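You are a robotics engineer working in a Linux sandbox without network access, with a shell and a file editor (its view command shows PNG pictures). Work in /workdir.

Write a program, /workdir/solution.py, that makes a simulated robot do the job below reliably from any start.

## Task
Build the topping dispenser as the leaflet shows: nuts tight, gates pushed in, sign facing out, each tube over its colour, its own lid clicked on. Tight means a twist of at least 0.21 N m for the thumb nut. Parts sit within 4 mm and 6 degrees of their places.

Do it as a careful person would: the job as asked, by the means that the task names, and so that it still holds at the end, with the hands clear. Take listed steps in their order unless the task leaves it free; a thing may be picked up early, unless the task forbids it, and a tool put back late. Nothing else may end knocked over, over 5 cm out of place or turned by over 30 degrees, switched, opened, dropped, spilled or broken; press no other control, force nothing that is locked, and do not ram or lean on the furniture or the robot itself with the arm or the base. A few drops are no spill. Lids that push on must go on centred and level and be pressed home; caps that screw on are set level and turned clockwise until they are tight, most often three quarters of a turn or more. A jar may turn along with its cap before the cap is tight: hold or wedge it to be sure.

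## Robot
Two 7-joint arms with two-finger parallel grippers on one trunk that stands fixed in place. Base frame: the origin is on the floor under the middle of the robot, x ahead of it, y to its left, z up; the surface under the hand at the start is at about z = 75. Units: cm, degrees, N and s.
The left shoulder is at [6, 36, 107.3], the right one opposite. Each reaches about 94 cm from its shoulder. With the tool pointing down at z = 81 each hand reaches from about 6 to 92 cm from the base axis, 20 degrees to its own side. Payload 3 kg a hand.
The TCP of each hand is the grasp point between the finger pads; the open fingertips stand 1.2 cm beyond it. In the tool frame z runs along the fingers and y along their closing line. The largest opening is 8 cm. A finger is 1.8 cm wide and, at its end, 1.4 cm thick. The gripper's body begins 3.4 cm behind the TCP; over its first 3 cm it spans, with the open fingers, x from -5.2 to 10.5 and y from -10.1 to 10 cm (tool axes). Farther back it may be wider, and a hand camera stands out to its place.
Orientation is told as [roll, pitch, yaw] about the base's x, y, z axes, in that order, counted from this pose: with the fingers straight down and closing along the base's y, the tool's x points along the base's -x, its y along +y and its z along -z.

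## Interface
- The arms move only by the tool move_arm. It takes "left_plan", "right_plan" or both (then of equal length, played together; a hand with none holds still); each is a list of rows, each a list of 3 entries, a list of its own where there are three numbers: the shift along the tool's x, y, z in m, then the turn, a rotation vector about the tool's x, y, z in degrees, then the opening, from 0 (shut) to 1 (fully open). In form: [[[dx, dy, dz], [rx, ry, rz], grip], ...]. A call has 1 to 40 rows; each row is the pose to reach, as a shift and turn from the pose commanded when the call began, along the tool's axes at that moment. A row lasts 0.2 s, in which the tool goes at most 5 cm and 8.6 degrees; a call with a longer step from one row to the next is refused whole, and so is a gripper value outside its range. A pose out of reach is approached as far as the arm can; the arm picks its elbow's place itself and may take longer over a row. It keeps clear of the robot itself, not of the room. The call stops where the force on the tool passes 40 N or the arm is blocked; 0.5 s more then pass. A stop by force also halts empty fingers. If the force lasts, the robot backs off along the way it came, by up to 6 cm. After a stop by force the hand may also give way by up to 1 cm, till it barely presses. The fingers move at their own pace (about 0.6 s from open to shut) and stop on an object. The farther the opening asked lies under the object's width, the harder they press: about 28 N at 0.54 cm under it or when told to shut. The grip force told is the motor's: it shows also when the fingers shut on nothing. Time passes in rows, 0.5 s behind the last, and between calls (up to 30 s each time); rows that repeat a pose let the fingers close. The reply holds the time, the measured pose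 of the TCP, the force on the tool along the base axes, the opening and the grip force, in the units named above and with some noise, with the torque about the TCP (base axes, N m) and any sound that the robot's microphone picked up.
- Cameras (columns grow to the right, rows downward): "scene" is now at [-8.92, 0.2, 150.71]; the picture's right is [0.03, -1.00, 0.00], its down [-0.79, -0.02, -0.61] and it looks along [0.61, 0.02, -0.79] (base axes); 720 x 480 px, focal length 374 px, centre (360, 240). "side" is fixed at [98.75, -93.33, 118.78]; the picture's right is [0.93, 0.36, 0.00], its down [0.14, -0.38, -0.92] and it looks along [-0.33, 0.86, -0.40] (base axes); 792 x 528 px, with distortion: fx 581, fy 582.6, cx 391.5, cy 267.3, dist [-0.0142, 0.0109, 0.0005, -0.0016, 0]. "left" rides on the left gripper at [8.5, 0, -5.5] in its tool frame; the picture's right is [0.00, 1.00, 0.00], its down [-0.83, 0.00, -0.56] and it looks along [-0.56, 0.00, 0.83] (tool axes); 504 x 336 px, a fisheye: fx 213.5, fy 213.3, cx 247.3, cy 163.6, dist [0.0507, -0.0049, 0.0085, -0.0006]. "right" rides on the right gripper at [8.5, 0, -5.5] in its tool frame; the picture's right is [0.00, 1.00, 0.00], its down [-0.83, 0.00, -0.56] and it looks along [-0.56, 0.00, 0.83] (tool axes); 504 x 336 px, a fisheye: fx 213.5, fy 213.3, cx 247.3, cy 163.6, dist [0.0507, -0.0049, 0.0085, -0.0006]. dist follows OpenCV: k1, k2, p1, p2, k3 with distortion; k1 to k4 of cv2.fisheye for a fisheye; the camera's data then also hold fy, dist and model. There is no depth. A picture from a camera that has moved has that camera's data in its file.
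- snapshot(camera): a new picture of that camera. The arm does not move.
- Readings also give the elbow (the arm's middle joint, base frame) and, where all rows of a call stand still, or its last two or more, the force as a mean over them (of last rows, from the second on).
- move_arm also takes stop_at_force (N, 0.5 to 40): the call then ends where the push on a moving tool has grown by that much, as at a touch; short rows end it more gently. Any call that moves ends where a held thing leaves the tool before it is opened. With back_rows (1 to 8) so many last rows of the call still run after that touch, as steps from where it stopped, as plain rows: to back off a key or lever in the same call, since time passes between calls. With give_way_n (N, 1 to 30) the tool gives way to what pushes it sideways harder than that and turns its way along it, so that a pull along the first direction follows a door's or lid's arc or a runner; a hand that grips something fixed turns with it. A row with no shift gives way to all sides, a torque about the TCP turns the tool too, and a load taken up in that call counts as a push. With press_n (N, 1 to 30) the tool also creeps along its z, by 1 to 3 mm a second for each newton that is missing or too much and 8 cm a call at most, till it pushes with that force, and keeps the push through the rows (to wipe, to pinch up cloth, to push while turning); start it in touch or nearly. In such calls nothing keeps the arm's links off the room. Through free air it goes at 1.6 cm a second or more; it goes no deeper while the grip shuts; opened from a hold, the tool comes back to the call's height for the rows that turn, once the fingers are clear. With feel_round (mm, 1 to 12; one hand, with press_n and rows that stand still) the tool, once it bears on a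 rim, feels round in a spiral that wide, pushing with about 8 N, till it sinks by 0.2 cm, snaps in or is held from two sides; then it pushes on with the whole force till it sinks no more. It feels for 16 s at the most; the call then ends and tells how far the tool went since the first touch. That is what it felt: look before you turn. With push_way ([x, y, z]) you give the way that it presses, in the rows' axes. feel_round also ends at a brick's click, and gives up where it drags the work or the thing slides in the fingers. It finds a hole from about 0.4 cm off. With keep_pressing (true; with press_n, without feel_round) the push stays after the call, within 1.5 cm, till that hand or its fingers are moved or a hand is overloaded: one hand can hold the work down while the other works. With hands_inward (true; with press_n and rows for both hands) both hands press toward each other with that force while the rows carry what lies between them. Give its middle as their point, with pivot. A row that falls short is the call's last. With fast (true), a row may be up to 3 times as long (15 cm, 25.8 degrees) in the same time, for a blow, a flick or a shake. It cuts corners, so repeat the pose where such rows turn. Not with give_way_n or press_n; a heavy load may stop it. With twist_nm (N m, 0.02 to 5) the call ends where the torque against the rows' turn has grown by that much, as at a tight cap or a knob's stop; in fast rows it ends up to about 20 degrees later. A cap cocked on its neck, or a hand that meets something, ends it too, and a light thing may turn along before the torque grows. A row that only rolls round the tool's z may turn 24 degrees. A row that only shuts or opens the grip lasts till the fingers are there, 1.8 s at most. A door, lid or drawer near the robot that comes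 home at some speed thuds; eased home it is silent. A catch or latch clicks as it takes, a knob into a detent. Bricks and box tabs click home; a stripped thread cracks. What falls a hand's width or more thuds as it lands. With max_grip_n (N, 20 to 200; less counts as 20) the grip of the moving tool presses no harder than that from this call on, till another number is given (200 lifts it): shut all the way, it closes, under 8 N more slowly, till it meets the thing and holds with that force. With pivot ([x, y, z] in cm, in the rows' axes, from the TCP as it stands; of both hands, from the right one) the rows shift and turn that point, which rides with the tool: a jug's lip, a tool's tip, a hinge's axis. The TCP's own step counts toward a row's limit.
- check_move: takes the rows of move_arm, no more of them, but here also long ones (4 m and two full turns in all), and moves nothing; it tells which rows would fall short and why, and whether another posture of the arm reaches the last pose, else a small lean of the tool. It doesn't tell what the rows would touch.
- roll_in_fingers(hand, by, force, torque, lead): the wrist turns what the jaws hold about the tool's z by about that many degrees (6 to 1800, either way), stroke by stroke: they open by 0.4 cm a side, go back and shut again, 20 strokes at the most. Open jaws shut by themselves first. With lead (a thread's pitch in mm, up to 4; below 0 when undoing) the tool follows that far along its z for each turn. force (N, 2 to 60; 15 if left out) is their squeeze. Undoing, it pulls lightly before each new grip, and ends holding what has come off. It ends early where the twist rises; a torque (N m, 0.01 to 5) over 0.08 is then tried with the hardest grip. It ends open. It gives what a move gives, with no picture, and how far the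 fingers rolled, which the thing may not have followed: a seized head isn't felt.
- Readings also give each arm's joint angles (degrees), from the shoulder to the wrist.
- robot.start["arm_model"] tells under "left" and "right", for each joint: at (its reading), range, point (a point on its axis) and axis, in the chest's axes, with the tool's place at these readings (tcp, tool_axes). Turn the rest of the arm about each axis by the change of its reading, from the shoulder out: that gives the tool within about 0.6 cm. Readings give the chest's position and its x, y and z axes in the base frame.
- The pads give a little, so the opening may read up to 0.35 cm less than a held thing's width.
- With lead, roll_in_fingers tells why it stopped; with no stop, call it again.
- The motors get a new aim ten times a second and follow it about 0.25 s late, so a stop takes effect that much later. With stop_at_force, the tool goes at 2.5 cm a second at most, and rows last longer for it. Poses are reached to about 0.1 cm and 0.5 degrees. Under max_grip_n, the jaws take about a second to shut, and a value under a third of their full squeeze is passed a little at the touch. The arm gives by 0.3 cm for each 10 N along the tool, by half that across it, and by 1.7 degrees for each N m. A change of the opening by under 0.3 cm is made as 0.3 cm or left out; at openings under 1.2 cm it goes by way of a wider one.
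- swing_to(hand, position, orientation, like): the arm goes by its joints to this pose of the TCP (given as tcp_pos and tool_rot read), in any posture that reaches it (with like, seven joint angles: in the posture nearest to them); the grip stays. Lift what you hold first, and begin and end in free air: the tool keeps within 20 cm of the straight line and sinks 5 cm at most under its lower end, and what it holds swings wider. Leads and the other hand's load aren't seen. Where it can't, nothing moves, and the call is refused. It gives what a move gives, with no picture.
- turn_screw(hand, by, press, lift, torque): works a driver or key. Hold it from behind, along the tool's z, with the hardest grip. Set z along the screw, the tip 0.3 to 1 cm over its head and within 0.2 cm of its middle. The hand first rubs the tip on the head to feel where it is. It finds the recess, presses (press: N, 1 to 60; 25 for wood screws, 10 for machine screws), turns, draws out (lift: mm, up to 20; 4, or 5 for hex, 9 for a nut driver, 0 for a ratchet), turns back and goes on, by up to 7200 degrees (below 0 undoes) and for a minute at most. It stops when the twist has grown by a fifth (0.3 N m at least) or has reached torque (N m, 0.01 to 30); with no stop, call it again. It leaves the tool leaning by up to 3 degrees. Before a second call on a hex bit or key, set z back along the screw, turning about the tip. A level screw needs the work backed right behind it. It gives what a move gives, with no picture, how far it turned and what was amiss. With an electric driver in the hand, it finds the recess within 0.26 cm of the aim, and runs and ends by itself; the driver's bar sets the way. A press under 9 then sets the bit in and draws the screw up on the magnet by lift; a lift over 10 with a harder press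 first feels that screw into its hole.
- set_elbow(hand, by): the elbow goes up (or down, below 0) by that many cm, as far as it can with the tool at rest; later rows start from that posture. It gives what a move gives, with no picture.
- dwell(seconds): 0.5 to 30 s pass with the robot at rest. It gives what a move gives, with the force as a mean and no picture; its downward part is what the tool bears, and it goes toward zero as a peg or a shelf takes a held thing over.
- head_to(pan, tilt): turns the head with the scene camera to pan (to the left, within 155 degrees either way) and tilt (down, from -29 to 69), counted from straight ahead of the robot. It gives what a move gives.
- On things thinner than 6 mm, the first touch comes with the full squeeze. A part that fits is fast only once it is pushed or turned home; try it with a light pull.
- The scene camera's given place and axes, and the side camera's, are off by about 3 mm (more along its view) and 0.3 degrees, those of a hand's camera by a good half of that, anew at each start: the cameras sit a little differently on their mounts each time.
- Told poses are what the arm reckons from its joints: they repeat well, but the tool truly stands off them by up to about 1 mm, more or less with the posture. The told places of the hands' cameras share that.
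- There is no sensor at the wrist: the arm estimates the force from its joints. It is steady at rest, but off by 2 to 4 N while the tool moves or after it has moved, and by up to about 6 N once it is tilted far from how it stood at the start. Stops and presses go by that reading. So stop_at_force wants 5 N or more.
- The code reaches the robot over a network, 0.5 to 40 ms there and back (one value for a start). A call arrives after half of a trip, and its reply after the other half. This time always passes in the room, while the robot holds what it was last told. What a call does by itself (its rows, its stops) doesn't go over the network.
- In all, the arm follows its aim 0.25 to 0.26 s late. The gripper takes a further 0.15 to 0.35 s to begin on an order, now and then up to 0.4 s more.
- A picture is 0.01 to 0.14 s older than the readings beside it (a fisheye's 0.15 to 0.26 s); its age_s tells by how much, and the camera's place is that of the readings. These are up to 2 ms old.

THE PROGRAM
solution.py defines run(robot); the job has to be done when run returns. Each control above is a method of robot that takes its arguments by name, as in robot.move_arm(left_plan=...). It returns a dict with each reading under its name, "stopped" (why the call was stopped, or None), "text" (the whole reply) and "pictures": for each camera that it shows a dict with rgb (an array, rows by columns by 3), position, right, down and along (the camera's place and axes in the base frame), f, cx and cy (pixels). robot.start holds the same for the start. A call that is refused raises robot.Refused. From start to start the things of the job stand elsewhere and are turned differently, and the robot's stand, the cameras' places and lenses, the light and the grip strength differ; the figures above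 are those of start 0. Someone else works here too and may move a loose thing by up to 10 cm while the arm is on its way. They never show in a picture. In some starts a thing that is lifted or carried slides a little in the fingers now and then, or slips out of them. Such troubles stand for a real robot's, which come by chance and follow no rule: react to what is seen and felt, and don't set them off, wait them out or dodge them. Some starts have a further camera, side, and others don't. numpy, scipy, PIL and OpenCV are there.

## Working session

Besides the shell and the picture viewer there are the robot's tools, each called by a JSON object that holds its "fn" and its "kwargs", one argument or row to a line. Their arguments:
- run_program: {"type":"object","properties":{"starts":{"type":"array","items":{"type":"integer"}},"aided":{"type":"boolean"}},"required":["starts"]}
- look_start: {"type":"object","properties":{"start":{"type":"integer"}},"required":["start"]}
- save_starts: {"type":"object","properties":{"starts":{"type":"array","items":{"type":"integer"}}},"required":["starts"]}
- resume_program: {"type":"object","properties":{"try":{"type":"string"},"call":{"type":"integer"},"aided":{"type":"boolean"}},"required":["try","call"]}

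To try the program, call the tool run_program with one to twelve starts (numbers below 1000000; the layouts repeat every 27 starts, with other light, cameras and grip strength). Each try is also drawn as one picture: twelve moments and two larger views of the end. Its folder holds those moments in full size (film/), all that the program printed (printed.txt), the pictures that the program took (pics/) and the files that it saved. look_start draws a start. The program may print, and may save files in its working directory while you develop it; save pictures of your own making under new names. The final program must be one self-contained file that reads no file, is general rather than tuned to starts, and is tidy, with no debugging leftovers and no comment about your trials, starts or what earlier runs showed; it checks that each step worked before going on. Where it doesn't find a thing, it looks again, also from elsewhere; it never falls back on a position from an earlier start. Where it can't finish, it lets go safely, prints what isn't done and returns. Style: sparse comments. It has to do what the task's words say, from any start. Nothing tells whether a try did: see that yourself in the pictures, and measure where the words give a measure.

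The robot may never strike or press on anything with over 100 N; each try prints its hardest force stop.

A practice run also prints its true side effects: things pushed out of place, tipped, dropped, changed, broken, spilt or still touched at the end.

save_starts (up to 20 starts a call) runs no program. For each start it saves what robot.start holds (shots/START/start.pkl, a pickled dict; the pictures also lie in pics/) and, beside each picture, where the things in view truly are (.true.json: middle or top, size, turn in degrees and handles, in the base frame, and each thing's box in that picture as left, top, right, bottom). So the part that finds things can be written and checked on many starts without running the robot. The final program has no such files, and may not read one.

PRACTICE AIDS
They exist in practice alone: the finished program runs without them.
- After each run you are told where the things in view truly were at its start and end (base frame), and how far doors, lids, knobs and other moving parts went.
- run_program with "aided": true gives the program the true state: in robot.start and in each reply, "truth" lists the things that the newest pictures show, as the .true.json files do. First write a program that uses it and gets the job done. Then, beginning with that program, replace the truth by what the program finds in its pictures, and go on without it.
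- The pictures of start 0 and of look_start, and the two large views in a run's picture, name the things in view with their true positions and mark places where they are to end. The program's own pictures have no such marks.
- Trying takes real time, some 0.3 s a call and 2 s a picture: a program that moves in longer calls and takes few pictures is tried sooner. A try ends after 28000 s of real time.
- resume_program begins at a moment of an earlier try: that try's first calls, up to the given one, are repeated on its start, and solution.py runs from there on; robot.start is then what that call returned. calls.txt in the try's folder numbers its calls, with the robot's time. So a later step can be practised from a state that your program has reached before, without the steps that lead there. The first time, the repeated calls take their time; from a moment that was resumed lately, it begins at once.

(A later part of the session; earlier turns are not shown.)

```bash
cd /workdir && cat src/50_arm.py
```

```text
# ---------------------------------------------------------------- arms

FINGERS_DOWN = np.diag([-1.0, 1.0, -1.0, 1.0])
UPPER_ARM, FOREARM, FOREARM_KINK = 32.66, 39.28, np.radians(12.1)
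WRIST_OFFSET, FLANGE_TO_TCP = 8.8, 21.0
FOREARM_BALLS = np.array([(0, 0, 5.7), (0, 4, 5.7), (0, 8, 6), (5, 9, 4.8), (10, 8, 4.6), (15, 6.5, 5), (19, 3.5, 6.2),
                          (23, 0, 6.5), (29, 0, 6.5)])  # back from the wrist, toward the side link, radius
ARM_BALLS = 18
JOINT_MARGINS = (8, 8, 8, 2, 8, 8, 6)
RISES = np.array([0, 3, 6, 10, 15, 21, 28])
FULLY_OPEN, FINGERTIP = 8.0, 1.2
GENTLE, FIRM = 20, 200
PICTURE_AGE = 0.4


def pointing_down(position, yaw=0.0, pitch=0.0, roll=0.0):
    return shift(*position) @ turn(z=yaw) @ turn(y=pitch) @ turn(x=roll) @ FINGERS_DOWN


def lean_of(tool):
    return 180 - tilt_of(tool)


def balls(points, radius):
    return np.column_stack([points, np.full(len(points), radius)])


@lru_cache(maxsize=None)
def hand_balls(gap):
    """The hand and the last link as balls (x, y, z, radius) in the tool frame."""
    body = [Box(span(2.2), span(10), (-5, -3.5)), Box(span(2.9), span(10), (-10.5, -5.5)),
            Box((-5.1, -3), span(1.5), (-7.7, -4.1)), Box((7.5, 10.4), span(1.4), (-8, -4.7)),
            Box((3, 8), span(1), (-10, -7.5))]
    parts = [balls(solid.skin(1.0), 0.3) for solid in body]
    for side in SIDES:
        for thickness, z in ((1.4, (-0.9, 1.2)), (1.9, (-1.9, -1.3)), (2.5, (-3.4, -2.2))):
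            parts.append(balls(Box(span(0.9), (side * gap / 2, side * (gap / 2 + thickness)), z).skin(0.5), 0))
    parts += [balls([(0, 0, z) for z in (-13, -17, -21, -25)], 5), balls([(-5, 5 * side, -12.6) for side in SIDES], 2.5)]
    return np.vstack(parts)


def coarse(own):
    """Fewer and larger balls for an arm."""
    return np.vstack([own[:-ARM_BALLS:7] + (0, 0, 0, 0.5), own[-ARM_BALLS:]])


def clearance(first, second):
    return (cdist(first[:, :3], second[:, :3]) - first[:, 3:] - second[:, 3]).min()


def over_table(own):
    return (own[:, 2] - own[:, 3]).min() - TABLE_Z


class Hand:
    """One arm: its readings, what it holds and where it can go."""

    def __init__(self, rig, name):
        self.rig, self.name = rig, name
        self.side = 1 if name == "left" else -1
        self.shoulder = np.array(rig.reply["chest position"]) + (6, 36 * self.side, 0)
        self.opening = FULLY_OPEN
        picture, told = rig.reply["pictures"][name], np.eye(4)
        told[:3] = np.column_stack([picture[key] for key in ("right", "down", "along", "position")])
        self.mount = inverse(self.pose) @ told
        self.grey = self.load = self.hold = self.grip = None
        self.failures, self.alone = [], {self: np.eye(4)}
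        self.model = {key: np.array(value, float) for key, value in rig.robot.start["arm_model"][name].items()}

    def reading(self, key):
        return np.array(self.rig.reply[f"{self.name}_{key}"], float)

    @property
    def pose(self):
        roll, pitch, yaw = self.reading("tool_rot")
        return pointing_down(self.reading("tcp_pos"), yaw, pitch, roll)

    @property
    def gap(self):
        return float(self.reading("finger_gap"))

    @property
    def rest(self):
        outward = self.side * self.rig.bench.table.pose[1, 3] + TABLE_HALF[1] - 16
        return pointing_down((46, self.side * np.clip(outward, 37, 50), 112))

    def posture(self, pose):
        """The joint angles with the elbow up, the slack to their limits, and the elbow, wrist and forearm axis."""
        along = pose[:3, 2]
        flange = pose[:3, 3] - FLANGE_TO_TCP * along
        crank = unit((flange - self.shoulder) * (1, 1, 0))
        for _ in range(3):
            offset = flange - WRIST_OFFSET * crank - self.shoulder
            reach, out = np.linalg.norm(offset), unit(offset * (1, 1, 0))
            corner = np.arccos(np.clip((FOREARM ** 2 + reach ** 2 - UPPER_ARM ** 2) / (2 * FOREARM * reach), -1, 1))
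            dip = corner - np.arcsin(offset[2] / reach)
            bend = np.arctan2(-along[2], along @ out) - dip - FOREARM_KINK
            slope = dip + FOREARM_KINK + min(bend - 0.2, 0)
            forearm = np.cos(slope) * out - np.sin(slope) * UP
            crank = unit(forearm - along * (forearm @ along))
        wrist = self.shoulder + offset
        elbow = wrist + FOREARM * (np.sin(dip) * UP - np.cos(dip) * out)
        left = np.array([-out[1], out[0], 0])
        lift = np.degrees(np.arctan2((elbow - self.shoulder) @ out, elbow[2] - self.shoulder[2])) - 14.6
        twist = np.degrees(np.arctan2(along @ left, -along @ (np.sin(slope) * out + np.cos(slope) * UP)))
        roll = np.degrees(np.arctan2(-crank @ pose[:3, 1], -crank @ pose[:3, 0]))
        joints = [-self.side * np.degrees(np.arctan2(out[1], out[0])), lift, 0, 90 + np.degrees(slope) - lift,
                  -self.side * twist, np.degrees(np.arccos(forearm @ along)), wrapped(self.side * roll + 45) - 45]
        slack = min(71.7 - reach, reach - 23.5, (np.degrees(bend) - 10) / 3, (80 - abs(twist)) / 5,
                    (140 - joints[5]) / 3, (154 - abs(joints[6] + 45)) / 4)
        return joints, slack, (elbow, wrist, forearm)

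    def slack(self, pose):
        return self.posture(pose)[1]

    def chain(self, joints):
        """The tool's pose, and a point and the axis of each joint."""
        frame, points, axes = shift(*self.rig.reply["chest position"]), [], []
        for point, axis, angle in zip(self.model["point"], self.model["axis"], joints - self.model["at"]):
            points.append(apply(frame, point))
            axes.append(frame[:3, :3] @ axis)
            frame = frame @ shift(*point) @ turn(*axis * angle) @ shift(*-point)
        tool = shift(*self.model["tcp"])
        tool[:3, :3] = self.model["tool_axes"].T
        return frame @ tool, np.array(points), np.array(axes)

    def follow(self, path):
        """The arm's places along a path as the robot's least joint motion leads it, or None near a limit.

        At a joint's limit the robot would throw its elbow aside.
        """
        joints, arms = self.reading("joint angles"), []
        if max(apart(self.pose, path[0])) > 10:
            joints = np.array(self.posture(path[0])[0])
        low, high = self.model["range"].T
        margins = np.minimum(JOINT_MARGINS, np.minimum(joints - low, high - joints) - 1.5).clip(-0.5)
        for pose in path:
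            for _ in range(2 if arms else 6):
                tool, points, axes = self.chain(joints)
                jacobian = np.vstack([np.radians(np.cross(axes, tool[:3, 3] - points)).T, axes.T])
                joints = joints + jacobian.T @ np.linalg.solve(jacobian @ jacobian.T + 1e-4 * np.eye(6),
                                                               difference(tool, pose))
            if (np.minimum(joints - low, high - joints) < margins).any():
                return None
            arms.append((points[3], points[4], axes[4] * np.sign(axes[4] @ (points[4] - points[3]))))
        return arms

    def balls(self, pose, gap, arm=None):
        elbow, wrist, forearm = arm or self.posture(pose)[2]
        aside = self.side * unit(np.cross(pose[:3, 2], forearm))
        link = np.column_stack([wrist + FOREARM_BALLS[:, :2] @ [-forearm, aside], FOREARM_BALLS[:, 2]])
        hand = hand_balls(round(gap, 1)).copy()
        hand[:, :3] = apply(pose, hand[:, :3])
        return np.vstack([hand, link, balls(elbow + np.outer((-5, 0, 5), unit(np.cross(wrist - elbow, forearm))), 7.3)])


class Rig:
    """The robot: its plain moves, its pictures and its ways round the things on the bench."""

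    def __init__(self, robot):
        self.robot, self.reply = robot, dict(robot.start)
        self.hands = [Hand(self, "left"), Hand(self, "right")]
        self.bench, self.lost, self.heard = None, [], ""

    def other(self, hand):
        return self.hands[hand is self.hands[0]]

    def call(self, control, **arguments):
        try:
            reply = getattr(self.robot, control)(**arguments)
        except self.robot.Refused as refusal:
            raise Trouble(f"{control} was refused: {refusal}") from None
        self.reply.update(reply)
        self.heard += "".join(line for line in reply["text"].splitlines() if line.startswith("heard"))
        for hand in self.hands:
            if hand.load:
                self.bench.relocate(hand.load, hand.pose @ hand.hold)
        return reply

    def plans(self, paths):
        length, plans = max(map(len, paths.values())), {}
        for hand, path in paths.items():
            back = inverse(hand.pose)
            steps = [back @ path[min(k, len(path) - 1)] for k in range(length)]
            plans[f"{hand.name}_plan"] = [[(step[:3, 3] / 100).tolist(), rotvec(step).tolist(),
                                           float(np.clip(hand.opening / FULLY_OPEN, 0, 1))] for step in steps]
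        return plans

    def safe(self, hand, path, room):
        """Whether a path keeps the joints off their limits and the arm off the tall things."""
        arms = hand.follow(path)
        if not arms or not self.bench:
            return bool(arms)
        rooms = [self.rooms(hand.balls(pose, 0, arm)[-ARM_BALLS:], self.bench.tall).min() for pose, arm in zip(path, arms)]
        return min(rooms) > min(room, rooms[0] - 0.2)

    def play(self, paths, **options):
        """Runs the hands along their paths. Tells whether a touch that was asked for has ended the move."""
        for hand, path in paths.items():
            if not self.safe(hand, [hand.pose] + path, 0.2):
                self.raise_elbow(hand, 0)
                if not self.safe(hand, [hand.pose] + path, -0.4):
                    hand.failures.append(path[-1])
                    raise Trouble("a move wouldn't be safe for the arm")
        for first in range(0, max(map(len, paths.values())), 40):
            part = {hand: path[first:first + 40] or [hand.pose] for hand, path in paths.items()}
            reply = self.call("move_arm", **self.plans(part), **options)
            stopped = reply["stopped"]
            for hand in paths:
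                if hand.load and (hand.gap < 0.35 * hand.grip.width or "left the tool" in (stopped or "")):
                    self.bench.drop(hand.load)
                    self.lost.append(hand.load)
                    hand.load = None
                    raise Trouble(f"the {self.lost[-1].kind.name} has slipped")
            if "out of reach" in reply["text"]:
                raise Trouble("a pose was out of reach")
            if stopped and not options:
                raise Trouble(f"a move was stopped: {stopped}")
            if stopped:
                return True
        return False

    def move(self, hand, goal, step=2.5, **options):
        return self.play({hand: between(hand.pose, goal, step, 7)}, **options)

    def settle_at(self, hand, goal, points=((0, 0, 0),), way=UP):
        """Moves to a pose, and again till some points in the tool frame are on their lines along the way."""
        for tolerance in (0.05, 0.05, 0.06, 0.07, 0.08, 0.1):
            self.move(hand, goal)
            error = np.linalg.norm(np.cross(apply(hand.pose, points) - apply(goal, points), way), axis=1).max()
            if error < tolerance:
                break
        if tolerance > 0.07: log("   settle", tolerance, error)  #DEV

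    def set_jaws(self, hand, opening, squeeze=FIRM):
        hand.opening = min(opening, FULLY_OPEN)
        self.play({hand: [hand.pose] * 3}, max_grip_n=squeeze)

    def carry(self, team, path, **options):
        return self.play({hand: [pose @ offset for pose in path] for hand, offset in team.items()}, **options)

    def look(self, hand):
        time.sleep(PICTURE_AGE)
        picture = self.call("snapshot", camera=hand.name)["pictures"][hand.name]
        view = View(picture, hand.pose, hand.mount, hand.gap, hand.grey)
        view.carried = [(hand.load.kind.shape, hand.load.pose)] if hand.load else []
        return view

    def rooms(self, own, things):
        """The distances of some balls, up to 3 cm, from each thing. Those of the fingers count threefold."""
        rooms = np.full(len(things), 3.0)
        for k, thing in enumerate(things):
            offsets = own[:, :3] - thing.centre
            near = own[np.einsum("ij,ij->i", offsets, offsets) < (thing.kind.shape.radius + own[:, 3] + 3) ** 2]
            if len(near):
                rooms[k] = ((thing.distance(near[:, :3]) - near[:, 3]) * np.where(near[:, 3], 1, 3)).min(initial=3)
        return rooms

    def arms_apart(self, poses):
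        return clearance(*[coarse(hand.balls(poses.get(hand, hand.pose), hand.opening)) for hand in self.hands])

    def route(self, team, start, goal, load=None, hold=np.eye(4)):
        """A frame's way up, across and down that keeps clear of everything, or None.

        The team tells where each tool is in that frame, and the hold where the load is.
        """
        carried = [load, *self.bench.riders(load)] if load else []
        things = [self.bench.wall, *self.bench.others(*carried)]
        cargo = np.vstack([np.zeros((0, 3))] + [apply(hold @ inverse(load.pose), thing.surface(300)) for thing in carried])

        def room(pose, arms, level=False):
            tools = {hand: pose @ offset for hand, offset in team.items()}
            own = [hand.balls(tools[hand], max(hand.gap, hand.opening), arm) + (0, 0, 0, 0.01 * level)
                   for hand, arm in zip(team, arms)]
            return min(*self.rooms(np.vstack(own + [balls(apply(pose, cargo), 0.01)]), things), self.arms_apart(tools))

        def passes(before, state, need, level):
            space, midway = room(*state, level), nudged(before, difference(before, state[0]) / 2)
            return space > need and (space == 3 or room(midway, state[1], level) > need)

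        def slack(pose):
            return min(hand.slack(pose @ offset) for hand, offset in team.items())

        def rise(pose, height):
            way = between(pose, raised(pose, max(height - pose[2, 3], 0)), 2.6 * pace, 7)
            return list(itertools.takewhile(lambda each: slack(each) > least_slack + 0.1, [pose] + way))

        lowest = TABLE_Z + (2 + max(pose[2, 3] - apply(pose, cargo)[:, 2].min() for pose in (start, goal)) if load else 14.5)
        least_slack, pace = min(0, slack(start) - 0.2, slack(goal) - 0.2), 1 / len(team)
        home = np.mean([hand.shoulder[:2] for hand in team], axis=0) * 0.6 + (56, 0)
        for detour, height, long_way in itertools.product((0, 0.4, 1), lowest + RISES, (0, 1)):
            up, down = rise(start, height), rise(goal, height)[::-1]
            across = between(up[-1], down[0], (2.8 if detour else 3.8) * pace, 7.5 * pace, long_way)
            if detour:
                bulge = ((*home, height) - across[len(across) // 2][:3, 3]) * (detour, detour, 1)
                across += [across[-1]] * int(np.linalg.norm(bulge) * 2 - len(across))
                across = [shift(*bulge * np.sin(np.pi * k / len(across))) @ pose for k, pose in enumerate(across, 1)]
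            up, down = up[1:], down[1:]
            path = [start] + up + across + down
            if all(slack(pose) > least_slack for pose in path):
                arms = [hand.follow([pose @ offset for pose in path]) for hand, offset in team.items()]
                if all(arms):
                    states = list(zip(path, zip(*arms)))
                    aloft = min(room(*states[k], True) for k in (len(up), -len(down) - 1))
                    needs = ([(min(0.2, room(*states[0]) - 0.3), False)] * len(up)
                             + [(np.clip(aloft - 0.3, 0.2, 1.2), True)] * len(across)
                             + [(np.clip(room(*states[-1]) - 0.3, 0, 0.2), False)] * len(down))
                    if all(passes(before, state, *need) for before, state, need in zip(path, states[1:], needs)):
                        return path[1:]
        return None

    def stops(self, hand, start, goal, load=None, hold=np.eye(4)):
        """The poses at which a hand halts on its way to a goal, to bring its elbow up again, or None."""
        for stops in ([goal], [raised(goal, 11), goal], [raised(start, 11), raised(goal, 11), goal], [hand.rest, goal]):
            if all(hand.slack(stop) > 0 for stop in stops[:-1]) and all(
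                    self.route(hand.alone, *leg, load, hold) for leg in zip([start] + stops, stops)):
                return stops
        return None

    def raise_elbow(self, hand, tolerance=0.7):
        upright = hand.posture(hand.pose)[2]
        if (upright[0][2] - hand.chain(hand.reading("joint angles"))[1][3, 2] > tolerance
                and self.rooms(hand.balls(hand.pose, 0)[-ARM_BALLS:], [self.bench.wall, *self.bench.things]).min() > 0.5):
            self.call("set_elbow", hand=hand.name, by=15)
            log("   elbow", hand.chain(hand.reading("joint angles"))[1][3] - upright[0], hand.reading("joint angles"))  #DEV

    def travel(self, hand, goal, opening=None):
        self.raise_elbow(hand)
        for stop in self.stops(hand, hand.pose, goal, hand.load, hand.hold) or [goal]:
            path = self.route(hand.alone, hand.pose, stop, hand.load, hand.hold)
            if path is None:
                raise Trouble(f"the {hand.name} hand has no free way")
            self.play({hand: path + [stop]})
            self.raise_elbow(hand)
        if opening not in (None, hand.opening):
            self.set_jaws(hand, opening)

    def park(self, hand):
        if max(apart(hand.pose, hand.rest)) > 3:
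            self.travel(hand, hand.rest)
        if np.abs(hand.reading("joint angles") - hand.posture(hand.rest)[0]).max() > 15:
            self.straighten(hand, hand.rest[:3, 3])

    def straighten(self, hand, position):
        """Points the tool straight down in free air, with the elbow up."""
        self.call("swing_to", hand=hand.name, position=position.tolist(), orientation=[0, 0, 0],
                  like=[float(angle) for angle in hand.posture(pointing_down(position))[0]])

    def make_ready(self, hand):
        """Gets the other arm out of the way, and straightens this one if its elbow has wandered."""
        self.park(self.other(hand))
        if abs(hand.reading("joint angles")[2]) > 25:
            self.park(hand)
```

```bash
cd /workdir && cat src/40_find.py src/45_bench.py; cat dev/x_quick.py; cat dev/harness.py
```

```text
# ---------------------------------------------------------------- finding things

class Sweep:
    """The edges and colours of several views, laid over each other level by level on a grid."""
    CELL = 0.35
    BINS = 12
    HEIGHT = 13

    def __init__(self, views, low, high, masked=()):
        self.views, self.low = views, np.array(low, float)
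        self.size = np.ceil((high - self.low) / self.CELL).astype(int)
        self.masks = [view.plan_mask(masked) for view in views]
        self.planes = {}

    def blend(self, level, layer):
        total = np.int16(0)
        for view, mask in zip(self.views, self.masks):
            zoom = PLAN_FOCAL / max(view.eye[2] - TABLE_Z - level * self.CELL, 2)
            corner = (self.low - view.eye[:2]) * zoom + PLAN_HALF
            mapping = np.array([[zoom * self.CELL, 0, corner[1]], [0, zoom * self.CELL, corner[0]]])
            total = total + cv2.warpAffine(cv2.copyTo(view.plan[layer], mask), mapping, self.size[::-1].tolist(),
                                           flags=cv2.INTER_LINEAR | cv2.WARP_INVERSE_MAP)
        return total

    def plane(self, level, layer):
        """In per cent, a colour's share, or for a number the evidence of edges that run that way."""
        planes = self.planes.setdefault(level, {})
        if not planes:
            planes["scale"] = 100 / (self.blend(level, "weight") + np.float32(8))
        if layer in COLOURS and layer not in planes:
            planes[layer] = (self.blend(level, layer) * planes["scale"]).astype(np.int8)
        elif layer not in planes:
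            first, second = [part * planes["scale"] for part in cv2.split(self.blend(level, "edges"))]
            for k, angle in enumerate(np.linspace(0, 2 * np.pi, self.BINS, endpoint=False, dtype=np.float32)):
                planes[k] = (first * np.cos(angle) + second * np.sin(angle)).astype(np.int8)
        return planes[layer]

    def total(self, cells, layers, low, high):
        result = np.zeros(high - low, np.int16)
        for (x, y, level), layer in zip(cells.tolist(), layers):
            x0, y0 = low[0] + x, low[1] + y
            part = self.plane(level, layer)[max(x0, 0):max(high[0] + x, 0), max(y0, 0):max(high[1] + y, 0)]
            x0, y0 = max(-x0, 0), max(-y0, 0)
            result[x0:x0 + part.shape[0], y0:y0 + part.shape[1]] += part
        return result / np.float32(100 * len(cells))

    def proposals(self, kind, rest, count, centre=None, reach=None, yaws=None):
        """The likeliest poses of a kind that lies as rest says, but anywhere and turned any way."""
        shape = kind.shape
        rest = shift(*-apply(rest, shape.centre)[:2]) @ rest
        edges, (spots, colours) = shape.outline(apply(inverse(rest), [0, 0, 60])), shape.painted(None, 60)
        top = apply(rest, shape.skin)[:, 2].min() + self.HEIGHT
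        edges = thinned(edges[apply(rest, edges[:, :3])[:, 2] < top], 150)
        spots, colours = [part[apply(rest, spots)[:, 2] < top] for part in (spots, colours)]
        low, high = np.zeros(2, int), self.size
        if centre is not None:
            low, high = [np.clip((centre[:2] + side * reach - self.low) / self.CELL, 0, self.size).astype(int)
                         for side in SIDES]
            if (low == high).any():
                return []
        yaws = yaws or (0, max(kind.period, 1) if abs(rest[2, 2]) > 0.99 else 360)
        best, best_yaw = np.full(high - low, -1, np.float32), np.zeros(high - low, np.float32)
        for yaw in np.arange(*yaws, np.degrees(0.6 / shape.radius)):
            pose = turn(z=yaw) @ rest
            ways = edges[:, 3:] @ pose[:3, :3].T
            bins = np.round(np.arctan2(ways[:, 1], ways[:, 0]) / np.pi * self.BINS).astype(int) % self.BINS
            score = self.total(np.round(apply(pose, edges[:, :3]) / self.CELL).astype(int), bins.tolist(), low, high)
            score *= 0.1 + self.total(np.round(apply(pose, spots) / self.CELL).astype(int), colours, low, high)
            best_yaw[score > best] = yaw
            np.maximum(best, score, out=best)
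        peaks = np.argwhere(best == cv2.dilate(best, np.ones((7, 7), np.uint8)))
        peaks = peaks[np.argsort(-best[tuple(peaks.T)])[:count]]
        return [(best[x, y], shift(*self.low + (low + (x, y)) * self.CELL, TABLE_Z) @ turn(z=best_yaw[x, y]) @ rest)
                for x, y in peaks]


ON_TABLE = (0.4, 0.4, 0, 0, 0, 4)
LEANING = (0.4, 0.4, 0.4, 8, 8, 6)


def best_views(shape, pose, views, blockers, count):
    points = apply(pose, thinned(shape.skin, 30))
    worth = [view.sees(points, blockers).mean() / np.linalg.norm(points.mean(0) - view.eye) for view in views]
    return [views[k] for k in np.argsort(worth)[::-1][:count] if worth[k] >= 0.3 * max(worth)]


def colour_match(shape, pose, views, blockers):
    matches = []
    for view in views:
        points, colours = shape.painted(apply(inverse(pose), view.eye), 200)
        points = apply(pose, points)
        pixels, seen = view.project(points), view.sees(points, blockers)
        for colour in set(colours):
            chosen = seen & (colours == colour)
            if chosen.any():
                matches.extend(likeness(colour, view.tones(pixels[None, chosen]))[0])
    return sum(matches) / (len(matches) + 2)


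def examine(kind, guess, views, others, sigma=ON_TABLE, **search):
    """Fits a kind near a guess. The thing's score tells how well it matches the pictures."""
    blockers = [(other.kind.shape, other.pose) for other in others]
    views = best_views(kind.shape, guess, views, blockers, 4 if kind.shape.radius < 8 else 8)
    guesses = [guess] + [guess @ twin for twin in kind.twins if sigma is ON_TABLE]
    pose, edges = max((fit(kind.shape, each, views, sigma, blockers, **search) for each in guesses), key=lambda f: f[1])
    return Thing(kind, pose, edges * colour_match(kind.shape, pose, views, blockers) ** 0.5)


def overlaps(thing, others, depth=0.25):
    for other in others:
        if other.kind in (RACK, HOLDER) and thing.pose[2, 3] > TABLE_Z + 0.4 and tilt_of(thing.pose) < 5:
            continue
        offset = np.linalg.norm(thing.centre - other.centre)
        if offset < thing.kind.shape.radius + other.kind.shape.radius:
            for first, second in ((thing, other), (other, thing)):
                distances = first.distance(second.surface(400))
                if offset < 2.2 or distances.min() < -depth or (distances < 0).mean() > 0.5 * depth:
                    return True
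    return False


def candidates(kind, rests, sweep, known, ground, count):
    """Examines the likeliest places of a kind on the table or on another thing, for each way that it may lie."""
    found, level = [], ground.pose[2, 3] + ground.kind.deck
    for rest in rests:
        proposals = sweep.proposals(kind, raised(rest, level - TABLE_Z), 60, ground.centre, ground.kind.shape.radius)
        things = (Thing(kind, pose) for _, pose in proposals)
        free = (thing for thing in things
                if ground.distance(np.r_[thing.centre[:2], level]) < 0.3 and not overlaps(thing, known, 0.6))
        found += [examine(kind, thing.pose, sweep.views, known) for thing in itertools.islice(free, count)]
    return found


def leaning(thing, views, known):
    """The thing as it was found, or tilted if that matches the pictures much better."""
    seen = thing
    for _ in range(3):
        seen = examine(thing.kind, seen.pose, views, known, LEANING, reach=15, about=thing.kind.shape.centre, starts=200)
    sound = seen.surface()[:, 2].min() > TABLE_Z - 0.3 and not overlaps(seen, known, 0.6)
    return seen if sound and seen.score > thing.score + 0.12 else thing


def in_rack(kinds, rack, sweep, known):
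    found = []
    for kind, (x, y, _, floor) in itertools.product(kinds & {TUBE, VALVE}, RACK_HOLES):
        for _, pose in sweep.proposals(kind, shift(z=floor), 1, apply(rack.pose, (x, y, 0)), 1):
            found.append(examine(kind, pose, sweep.views, known))
    return found


def on_table(table, points, border=0.0):
    return (np.abs(apply(inverse(table.pose), points)[..., :2]) < TABLE_HALF - border).all()


def accept(found, wanted, known, least):
    """Moves the best of the found things that don't run into each other from wanted to known."""
    for thing in sorted(found, key=lambda thing: -thing.score):
        if thing.score >= least and thing.kind in wanted and not overlaps(thing, known):
            wanted.remove(thing.kind)
            known.append(thing)


def colourfulness(sign, views, blockers):
    """The evidence that the sign's front shows a pink and a green label; below zero where it is seen blank."""
    points, total = apply(sign, [[(middle + x, -0.25, 1.8) for x in spread(-2.4, 2.4, 0.2)] for middle in (0, 6)]), 0
    for view in views:
        pink, green = view.tones(view.project(points)) @ [1, -1, 0]
        seen = view.sees(points[0], blockers) & view.sees(points[1], blockers)
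        total += max(-unit(view.eye - sign[:3, 3]) @ sign[:3, 1], 0) ** 2 * (pink - green - 0.17) @ seen
    return total


def pinkness(tube, views, others):
    """Ranks a tube's filling from green (low) to pink (high). The wall is clear only where seen face on."""
    blockers = [(other.kind.shape, other.pose) for other in others if other is not tube]
    wall = np.vstack([circle(0, 0, z, 2.5, 0.5)[:, :3] for z in (3.6, 4.6, 5.6, 6.6)])
    points, normals = apply(tube.pose, wall), wall * [0.4, 0.4, 0] @ tube.pose[:3, :3].T
    values, weights = [], []
    for view in views:
        way, pixels = view.eye - points, view.project(points)
        facing = np.maximum((way * normals).sum(1) / np.linalg.norm(way, axis=1), 0)
        weights.append(facing ** 4 * view.sees(points, blockers) + 1e-9)
        values.append(view.tones(pixels[None])[0] @ [0.75, -1.25, 0.5])
    return np.average(values, weights=weights)


LARGE = (STAND, RACK, BRIDGE, HOLDER, TRAY)
SMALL = (*LIDS, *(TUBE, GATE, CUP, VALVE) * 3, NUT, NUT)
SURE, SEEN, POSSIBLE, FAINT = 0.42, 0.3, 0.22, 0.15


class Bench:
    """What stands where on the table."""

    def __init__(self, views):
        sweep = Sweep(views, (15, -95), (118, 95))
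        self.table = Thing(TABLE, sweep.proposals(TABLE, np.eye(4), 1, yaws=(-20, 20))[0][1])
        rim = apply(self.table.pose, TABLE.shape.skin)[:, :2]
        self.area = rim.min(0) - 2, rim.max(0) + 2
        sweep = Sweep(views, *self.area)
        leaflet = max(candidates(LEAFLET, [LEAFLET_LEAN], sweep, [], self.table, 8), key=lambda thing: thing.score)
        ends = [self.table.pose @ turn(z=yaw) @ shift(y=TABLE_HALF[1]) for yaw in (0, 180)]
        self.things = [leaflet, Thing(EASEL_FOOT, leaflet.pose @ inverse(LEAFLET_LEAN))]
        self.wall = Thing(WALL, min(ends, key=lambda end: self.clutter(end, views)))

    def clutter(self, end, views):
        """How much is to be seen beyond an end of the table. A wall shows nothing."""
        x, z = np.meshgrid(spread(-38, 38, 0.5), spread(11, 20, 3))
        points = apply(end, np.dstack([x, 0 * x, z]))
        changes = []
        for view in views:
            pixels = view.project(points)
            seen = view.covers(pixels, 8) & view.unhidden(points.reshape(-1, 3), self.blockers()).reshape(x.shape)
            seen = cv2.erode(seen.astype(np.uint8), np.ones((1, 9), np.uint8)) > 0
            changes.extend(np.abs(np.diff(view.tones(pixels).mean(2)))[seen[:, 1:]] > 0.08)
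        return np.mean(changes)

    @property
    def tall(self):
        return [self.wall, self.the(LEAFLET), *[thing for thing in self.every(TUBE, *LIDS) if thing.parent]]

    @property
    def loose(self):
        return [thing for thing in self.every(*SMALL) if not thing.parent]

    def blockers(self, *ignored):
        return [(thing.kind.shape, thing.pose) for thing in self.others(*ignored)]

    def others(self, *ignored):
        return [thing for thing in self.things if thing not in ignored]

    def every(self, *kinds):
        return [thing for thing in self.things if thing.kind in kinds]

    def the(self, kind):
        return self.every(kind)[0]

    def riders(self, thing):
        direct = [other for other in self.things if other.parent is thing]
        return direct + [rider for other in direct for rider in self.riders(other)]

    def whole(self, thing):
        """The kind of a thing, with the shape that it has together with its riders."""
        members = [(each.kind.shape, inverse(thing.pose) @ each.pose) for each in [thing, *self.riders(thing)]]
        return replace(thing.kind, shape=Assembly(members)) if len(members) > 1 else thing.kind

    def relocate(self, thing, pose):
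        change = pose @ inverse(thing.pose)
        for rider in self.riders(thing):
            rider.pose = change @ rider.pose
        thing.pose = pose

    def drop(self, thing):
        """Lowers a thing till it meets the table or another thing."""
        skin, others = thing.surface(300), self.others(thing, *self.riders(thing))
        depths = spread(0, skin[:, 2].min() - TABLE_Z, 0.2)
        met = (depth for depth in depths if any(other.distance(skin - depth * UP).min() < -0.1 for other in others))
        self.relocate(thing, raised(thing.pose, -next(met, depths[-1])))

    def search(self, wanted, views, known, area=None):
        """Looks for the wanted kinds (with repeats) between the known things. Returns what it found."""
        area, wanted, count, known = area or self.area, list(wanted), len(known), list(known)

        def gather(kinds, sweep, tipped=False):
            return [thing for kind in dict.fromkeys(kinds) for thing in candidates(
                kind, [np.eye(4), *map(kind.resting, kind.tipped * tipped)], sweep, known, self.table,
                2 + 2 * wanted.count(kind))]

        sweep = Sweep(views, *area, [thing for thing in known if thing.kind not in (RACK, HOLDER)])
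        for kind in [kind for kind in LARGE if kind in wanted]:
            accept(gather([kind], sweep), wanted, known, POSSIBLE)
        racked = [thing for rack in known if rack.kind is RACK for thing in in_rack(set(wanted), rack, sweep, known)]
        for tipped, least in ((False, SURE), (True, POSSIBLE)):
            if wanted:
                sweep = Sweep(views, *area, known)
                accept(racked + gather(wanted, sweep, tipped), wanted, known, least)
        for thing in known[count:]:
            sunk = thing.surface()[:, 2].min() - TABLE_Z
            thing.pose = raised(thing.pose, (RACK_FLOOR if thing in racked else 0) - sunk)
        return known[count:]

    def guesses(self, kind, views, known, centre, reach):
        """Places near a point where a kind may lie, on the table or on other things, the likeliest first."""
        area = np.maximum(centre[:2] - reach, self.area[0]), np.minimum(centre[:2] + reach, self.area[1])
        rests, sweep = [np.eye(4), *map(kind.resting, kind.tipped)], Sweep(views, *area)
        found = candidates(kind, rests, Sweep(views, *area, known), known, self.table, 4)
        for thing in known:
            if thing.kind.deck and tilt_of(thing.pose) < 5 and kind.shape.radius < 8:
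                found += candidates(kind, rests, sweep, known, thing, 2)
            if thing.kind is RACK:
                found += [each for each in in_rack({kind}, thing, sweep, known) if not overlaps(each, known)]
        return sorted(found, key=lambda thing: -thing.score)

    def free_spots(self, thing, near, reserved, step):
        """Places on the table for a thing, first the roomy ones that lie near the given points."""
        marks = [spread(6 - half, half - 6, step) for half in TABLE_HALF]
        points = apply(self.table.pose, list(itertools.product(*marks, [0])))
        others = [self.wall, *self.others(thing, *self.riders(thing)), *reserved]
        room = np.min([other.distance(points + 0.3 * UP) for other in others], 0) - min(thing.kind.shape.radius, 5)
        cost = np.maximum(6 - room, 0) ** 2 + sum(np.linalg.norm(points - point, axis=1) for point in near) / 3
        return [points[k] for k in np.argsort(cost) if room[k] > 0.5]

def _right(self):
    for thing in self.bench.loose:
        for _ in range(3):
            if tilt_of(thing.pose) > 20:
                self.make_room(thing)
                self.relay(thing, lambda: self.planner.stopover(thing))
                self.confirm(thing, min(self.rig.hands, key=lambda h: apart(h.pose, thing.pose)[0]))
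def _steps(self):
    yield "finding the parts", self.survey
    yield "stand", self.place_stand
    yield "righting", partial(_right, self)
    yield "sign", self.fit_sign
    yield "putting the sign's holder back", self.return_holder
Builder.steps = _steps


# ---- practice harness
import time, pickle, traceback
cv2.setNumThreads(1)
np.set_printoptions(suppress=True, linewidth=200, precision=2)
KINDS = {k.name: k for k in list(globals().values()) + LIDS if isinstance(k, Kind)}
_S = dict(file=None, t0=time.time(), calls=0, pics=0, quiet=False)
def log(*a):
    if _S['quiet']: return
    text = ' '.join('%.2f' % x if isinstance(x, (float, np.floating)) else str(x) for x in a)
    if _S['file'] is None: print(text)
    else: print('[%d %ds]' % (_S['calls'], time.time() - _S['t0']), text, file=_S['file'], flush=True)
def P(pose): return '(%.2f %.2f %.2f|%.1f t%.1f)' % (*pose[:3, 3], yaw_of(pose), tilt_of(pose))
def dump(bench):
    if _S['file']:
        pickle.dump([(t.kind.name, t.pose, t.score, t.flavour) for t in [bench.table, bench.wall] + bench.things], open('bench_%04d.pkl' % _S['calls'], 'wb'))
def undump(rows):
    b = Bench.__new__(Bench); b.table, b.wall, *b.things = [Thing(KINDS[r[0]], np.array(r[1]), *r[2:4]) for r in rows]; rim = b.table.surface()[:, :2]; b.area = rim.min(0) - 2, rim.max(0) + 2; return b
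def overlay(v, things, s=2, box=None, gamma=.8):
    im = cv2.resize(np.clip(255 * (v.rgb[..., ::-1] / 255) ** gamma, 0, 255).astype('u1'), None, fx=s, fy=s, interpolation=cv2.INTER_CUBIC)
    v = copy.copy(v); v.carried = []
    for t in things:
        m = Matches(v, t.kind.shape, t.pose, 4, [(u.kind.shape, u.pose) for u in things if u is not t])
        tr = m.trust() / m.weight
        for p, w in zip(m.pixels, tr): cv2.circle(im, tuple(np.round((p + .5) * s - .5).astype(int).tolist()), 1 if s > 1 else 0, (0, 255, 0) if w > .4 else (0, 0, 255), -1)
    return im if box is None else im[box[1] * s:box[3] * s, box[0] * s:box[2] * s]
_call, _look = Rig.call, Rig.look
def _flush(rig):
    last = _S.pop('view', None)
    if last and _S['file']:
        n, v, hand, gap = last
        with open('views.pkl', 'ab') as f:
            pickle.dump(dict(call=n, pic=_S['pics'], hand=hand.name, tool=v.tool, mount=inverse(v.tool) @ v.pose, gap=gap, grey=v.grey,
                things=[(t.kind.name, t.pose, t.score, t.flavour) for t in [rig.bench.table, rig.bench.wall] + rig.bench.things] if rig.bench else None), f)
def _logged(self, control, **a):
    _flush(self)
    r = _call(self, control, **a); _S['calls'] += 1
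    if control == 'snapshot' and _S['file']:
        p = r['pictures'][a['camera']]; p = dict({k: p[k] for k in ('f', 'fy', 'cx', 'cy', 'dist')}, jpg=cv2.imencode('.jpg', np.asarray(p['rgb'])[..., ::-1], [cv2.IMWRITE_JPEG_QUALITY, 96, cv2.IMWRITE_JPEG_SAMPLING_FACTOR, cv2.IMWRITE_JPEG_SAMPLING_FACTOR_444])[1].tobytes(), truth=r.get('truth'))
        with open('jpg_%02d.pkl' % (_S['calls'] // 100), 'ab') as f: pickle.dump((_S['calls'], p), f)
    extra = [l for l in r['text'].split('\n') if l and not l.startswith(('left_', 'right_', 'chest', 'head', 'clock'))]
    opts = {k: v for k, v in a.items() if not k.endswith('_plan')}
    if control != 'snapshot' and (r['stopped'] or opts):
        h = a.get('hand') or ('left' if 'left_plan' in a else 'right')
        log('   ', control, {k: np.round(v, 2).tolist() if isinstance(v, (list, float)) else v for k, v in opts.items()}, h, self.reply[h + '_tcp_pos'], 'F', self.reply[h + '_contact_force'], 'T', self.reply[h + '_ft_torque'], 'gap', self.reply[h + '_finger_gap'], ' | '.join(extra)[:400])
    elif any('sound' in l.lower() or 'heard' in l.lower() for l in extra): log('   ', control, ' | '.join(extra)[:300])
    return r
def _looked(self, hand):
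    v = _look(self, hand); _S['rig'] = self; _S['pics'] += 1; _S['view'] = (_S['calls'], v, hand, hand.gap); return v
Rig.call, Rig.look = _logged, _looked
_run = run
def run(robot):
    _S['file'] = open('log.txt', 'w'); _S['t0'] = time.time(); _S['calls'] = _S['pics'] = 0
    st = globals().get('RESUME')
    if st:
        _S['calls'] = st['calls']; fake = dict(right=[1, 0, 0], down=[0, 1, 0], along=[0, 0, 1], position=[0, 0, 0])
        robot.start.update(pictures=dict(left=fake, right=fake), arm_model=dict(left=st['hands'][0][3], right=st['hands'][1][3]))
    try: (globals().get('practice') or _run)(robot)
    except Exception: log(traceback.format_exc()); print(traceback.format_exc()[-250:])
    if 'rig' in _S: _flush(_S['rig'])
    log('end; cpu', time.process_time())

def _state(b):
    T = [b.bench.table, b.bench.wall] + b.bench.things
    return dict(step=_S['step'], calls=_S['calls'], reply={k: v for k, v in b.rig.reply.items() if k.startswith(('left_', 'right_', 'chest'))}, things=[(t.kind.name, t.pose, t.score, t.flavour, T.index(t.parent) if t.parent else None) for t in T], area=b.bench.area,
        fitted={(k.name, p): T.index(t) for (k, p), t in b.fitted.items()}, hands=[(h.mount, h.grey, h.opening, h.model) for h in b.rig.hands],
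        rest={k: v for k, v in vars(b).items() if isinstance(v, np.ndarray)})
def restore(b, st):
    b.bench = b.rig.bench = undump(st['things']); b.bench.area = st['area']; b.planner = Planner(b.rig)
    T = [b.bench.table, b.bench.wall] + b.bench.things
    for t, r in zip(T, st['things']): t.parent = T[r[4]] if r[4] else None
    b.fitted = {(KINDS[k], p): T[i] for (k, p), i in st['fitted'].items()}
    for h, r in zip(b.rig.hands, st['hands']): h.mount, h.grey, h.opening, h.model = r
    vars(b).update(st['rest'])
def skip(b, name):
    _S['step'] = _S.get('step', -1) + 1
    st = globals().get('RESUME')
    if st and _S['step'] < st['step'] or _S['step'] > globals().get('LAST', 99) + 1 or _S['step'] in globals().get('SKIP', ()): return True
    if st and _S['step'] == st['step']: restore(b, st)
    log('STEP', _S['step'], name)
    if b.bench: pickle.dump(_state(b), open('state_%02d.pkl' % _S['step'], 'wb'))
    return _S['step'] > globals().get('LAST', 99)
```

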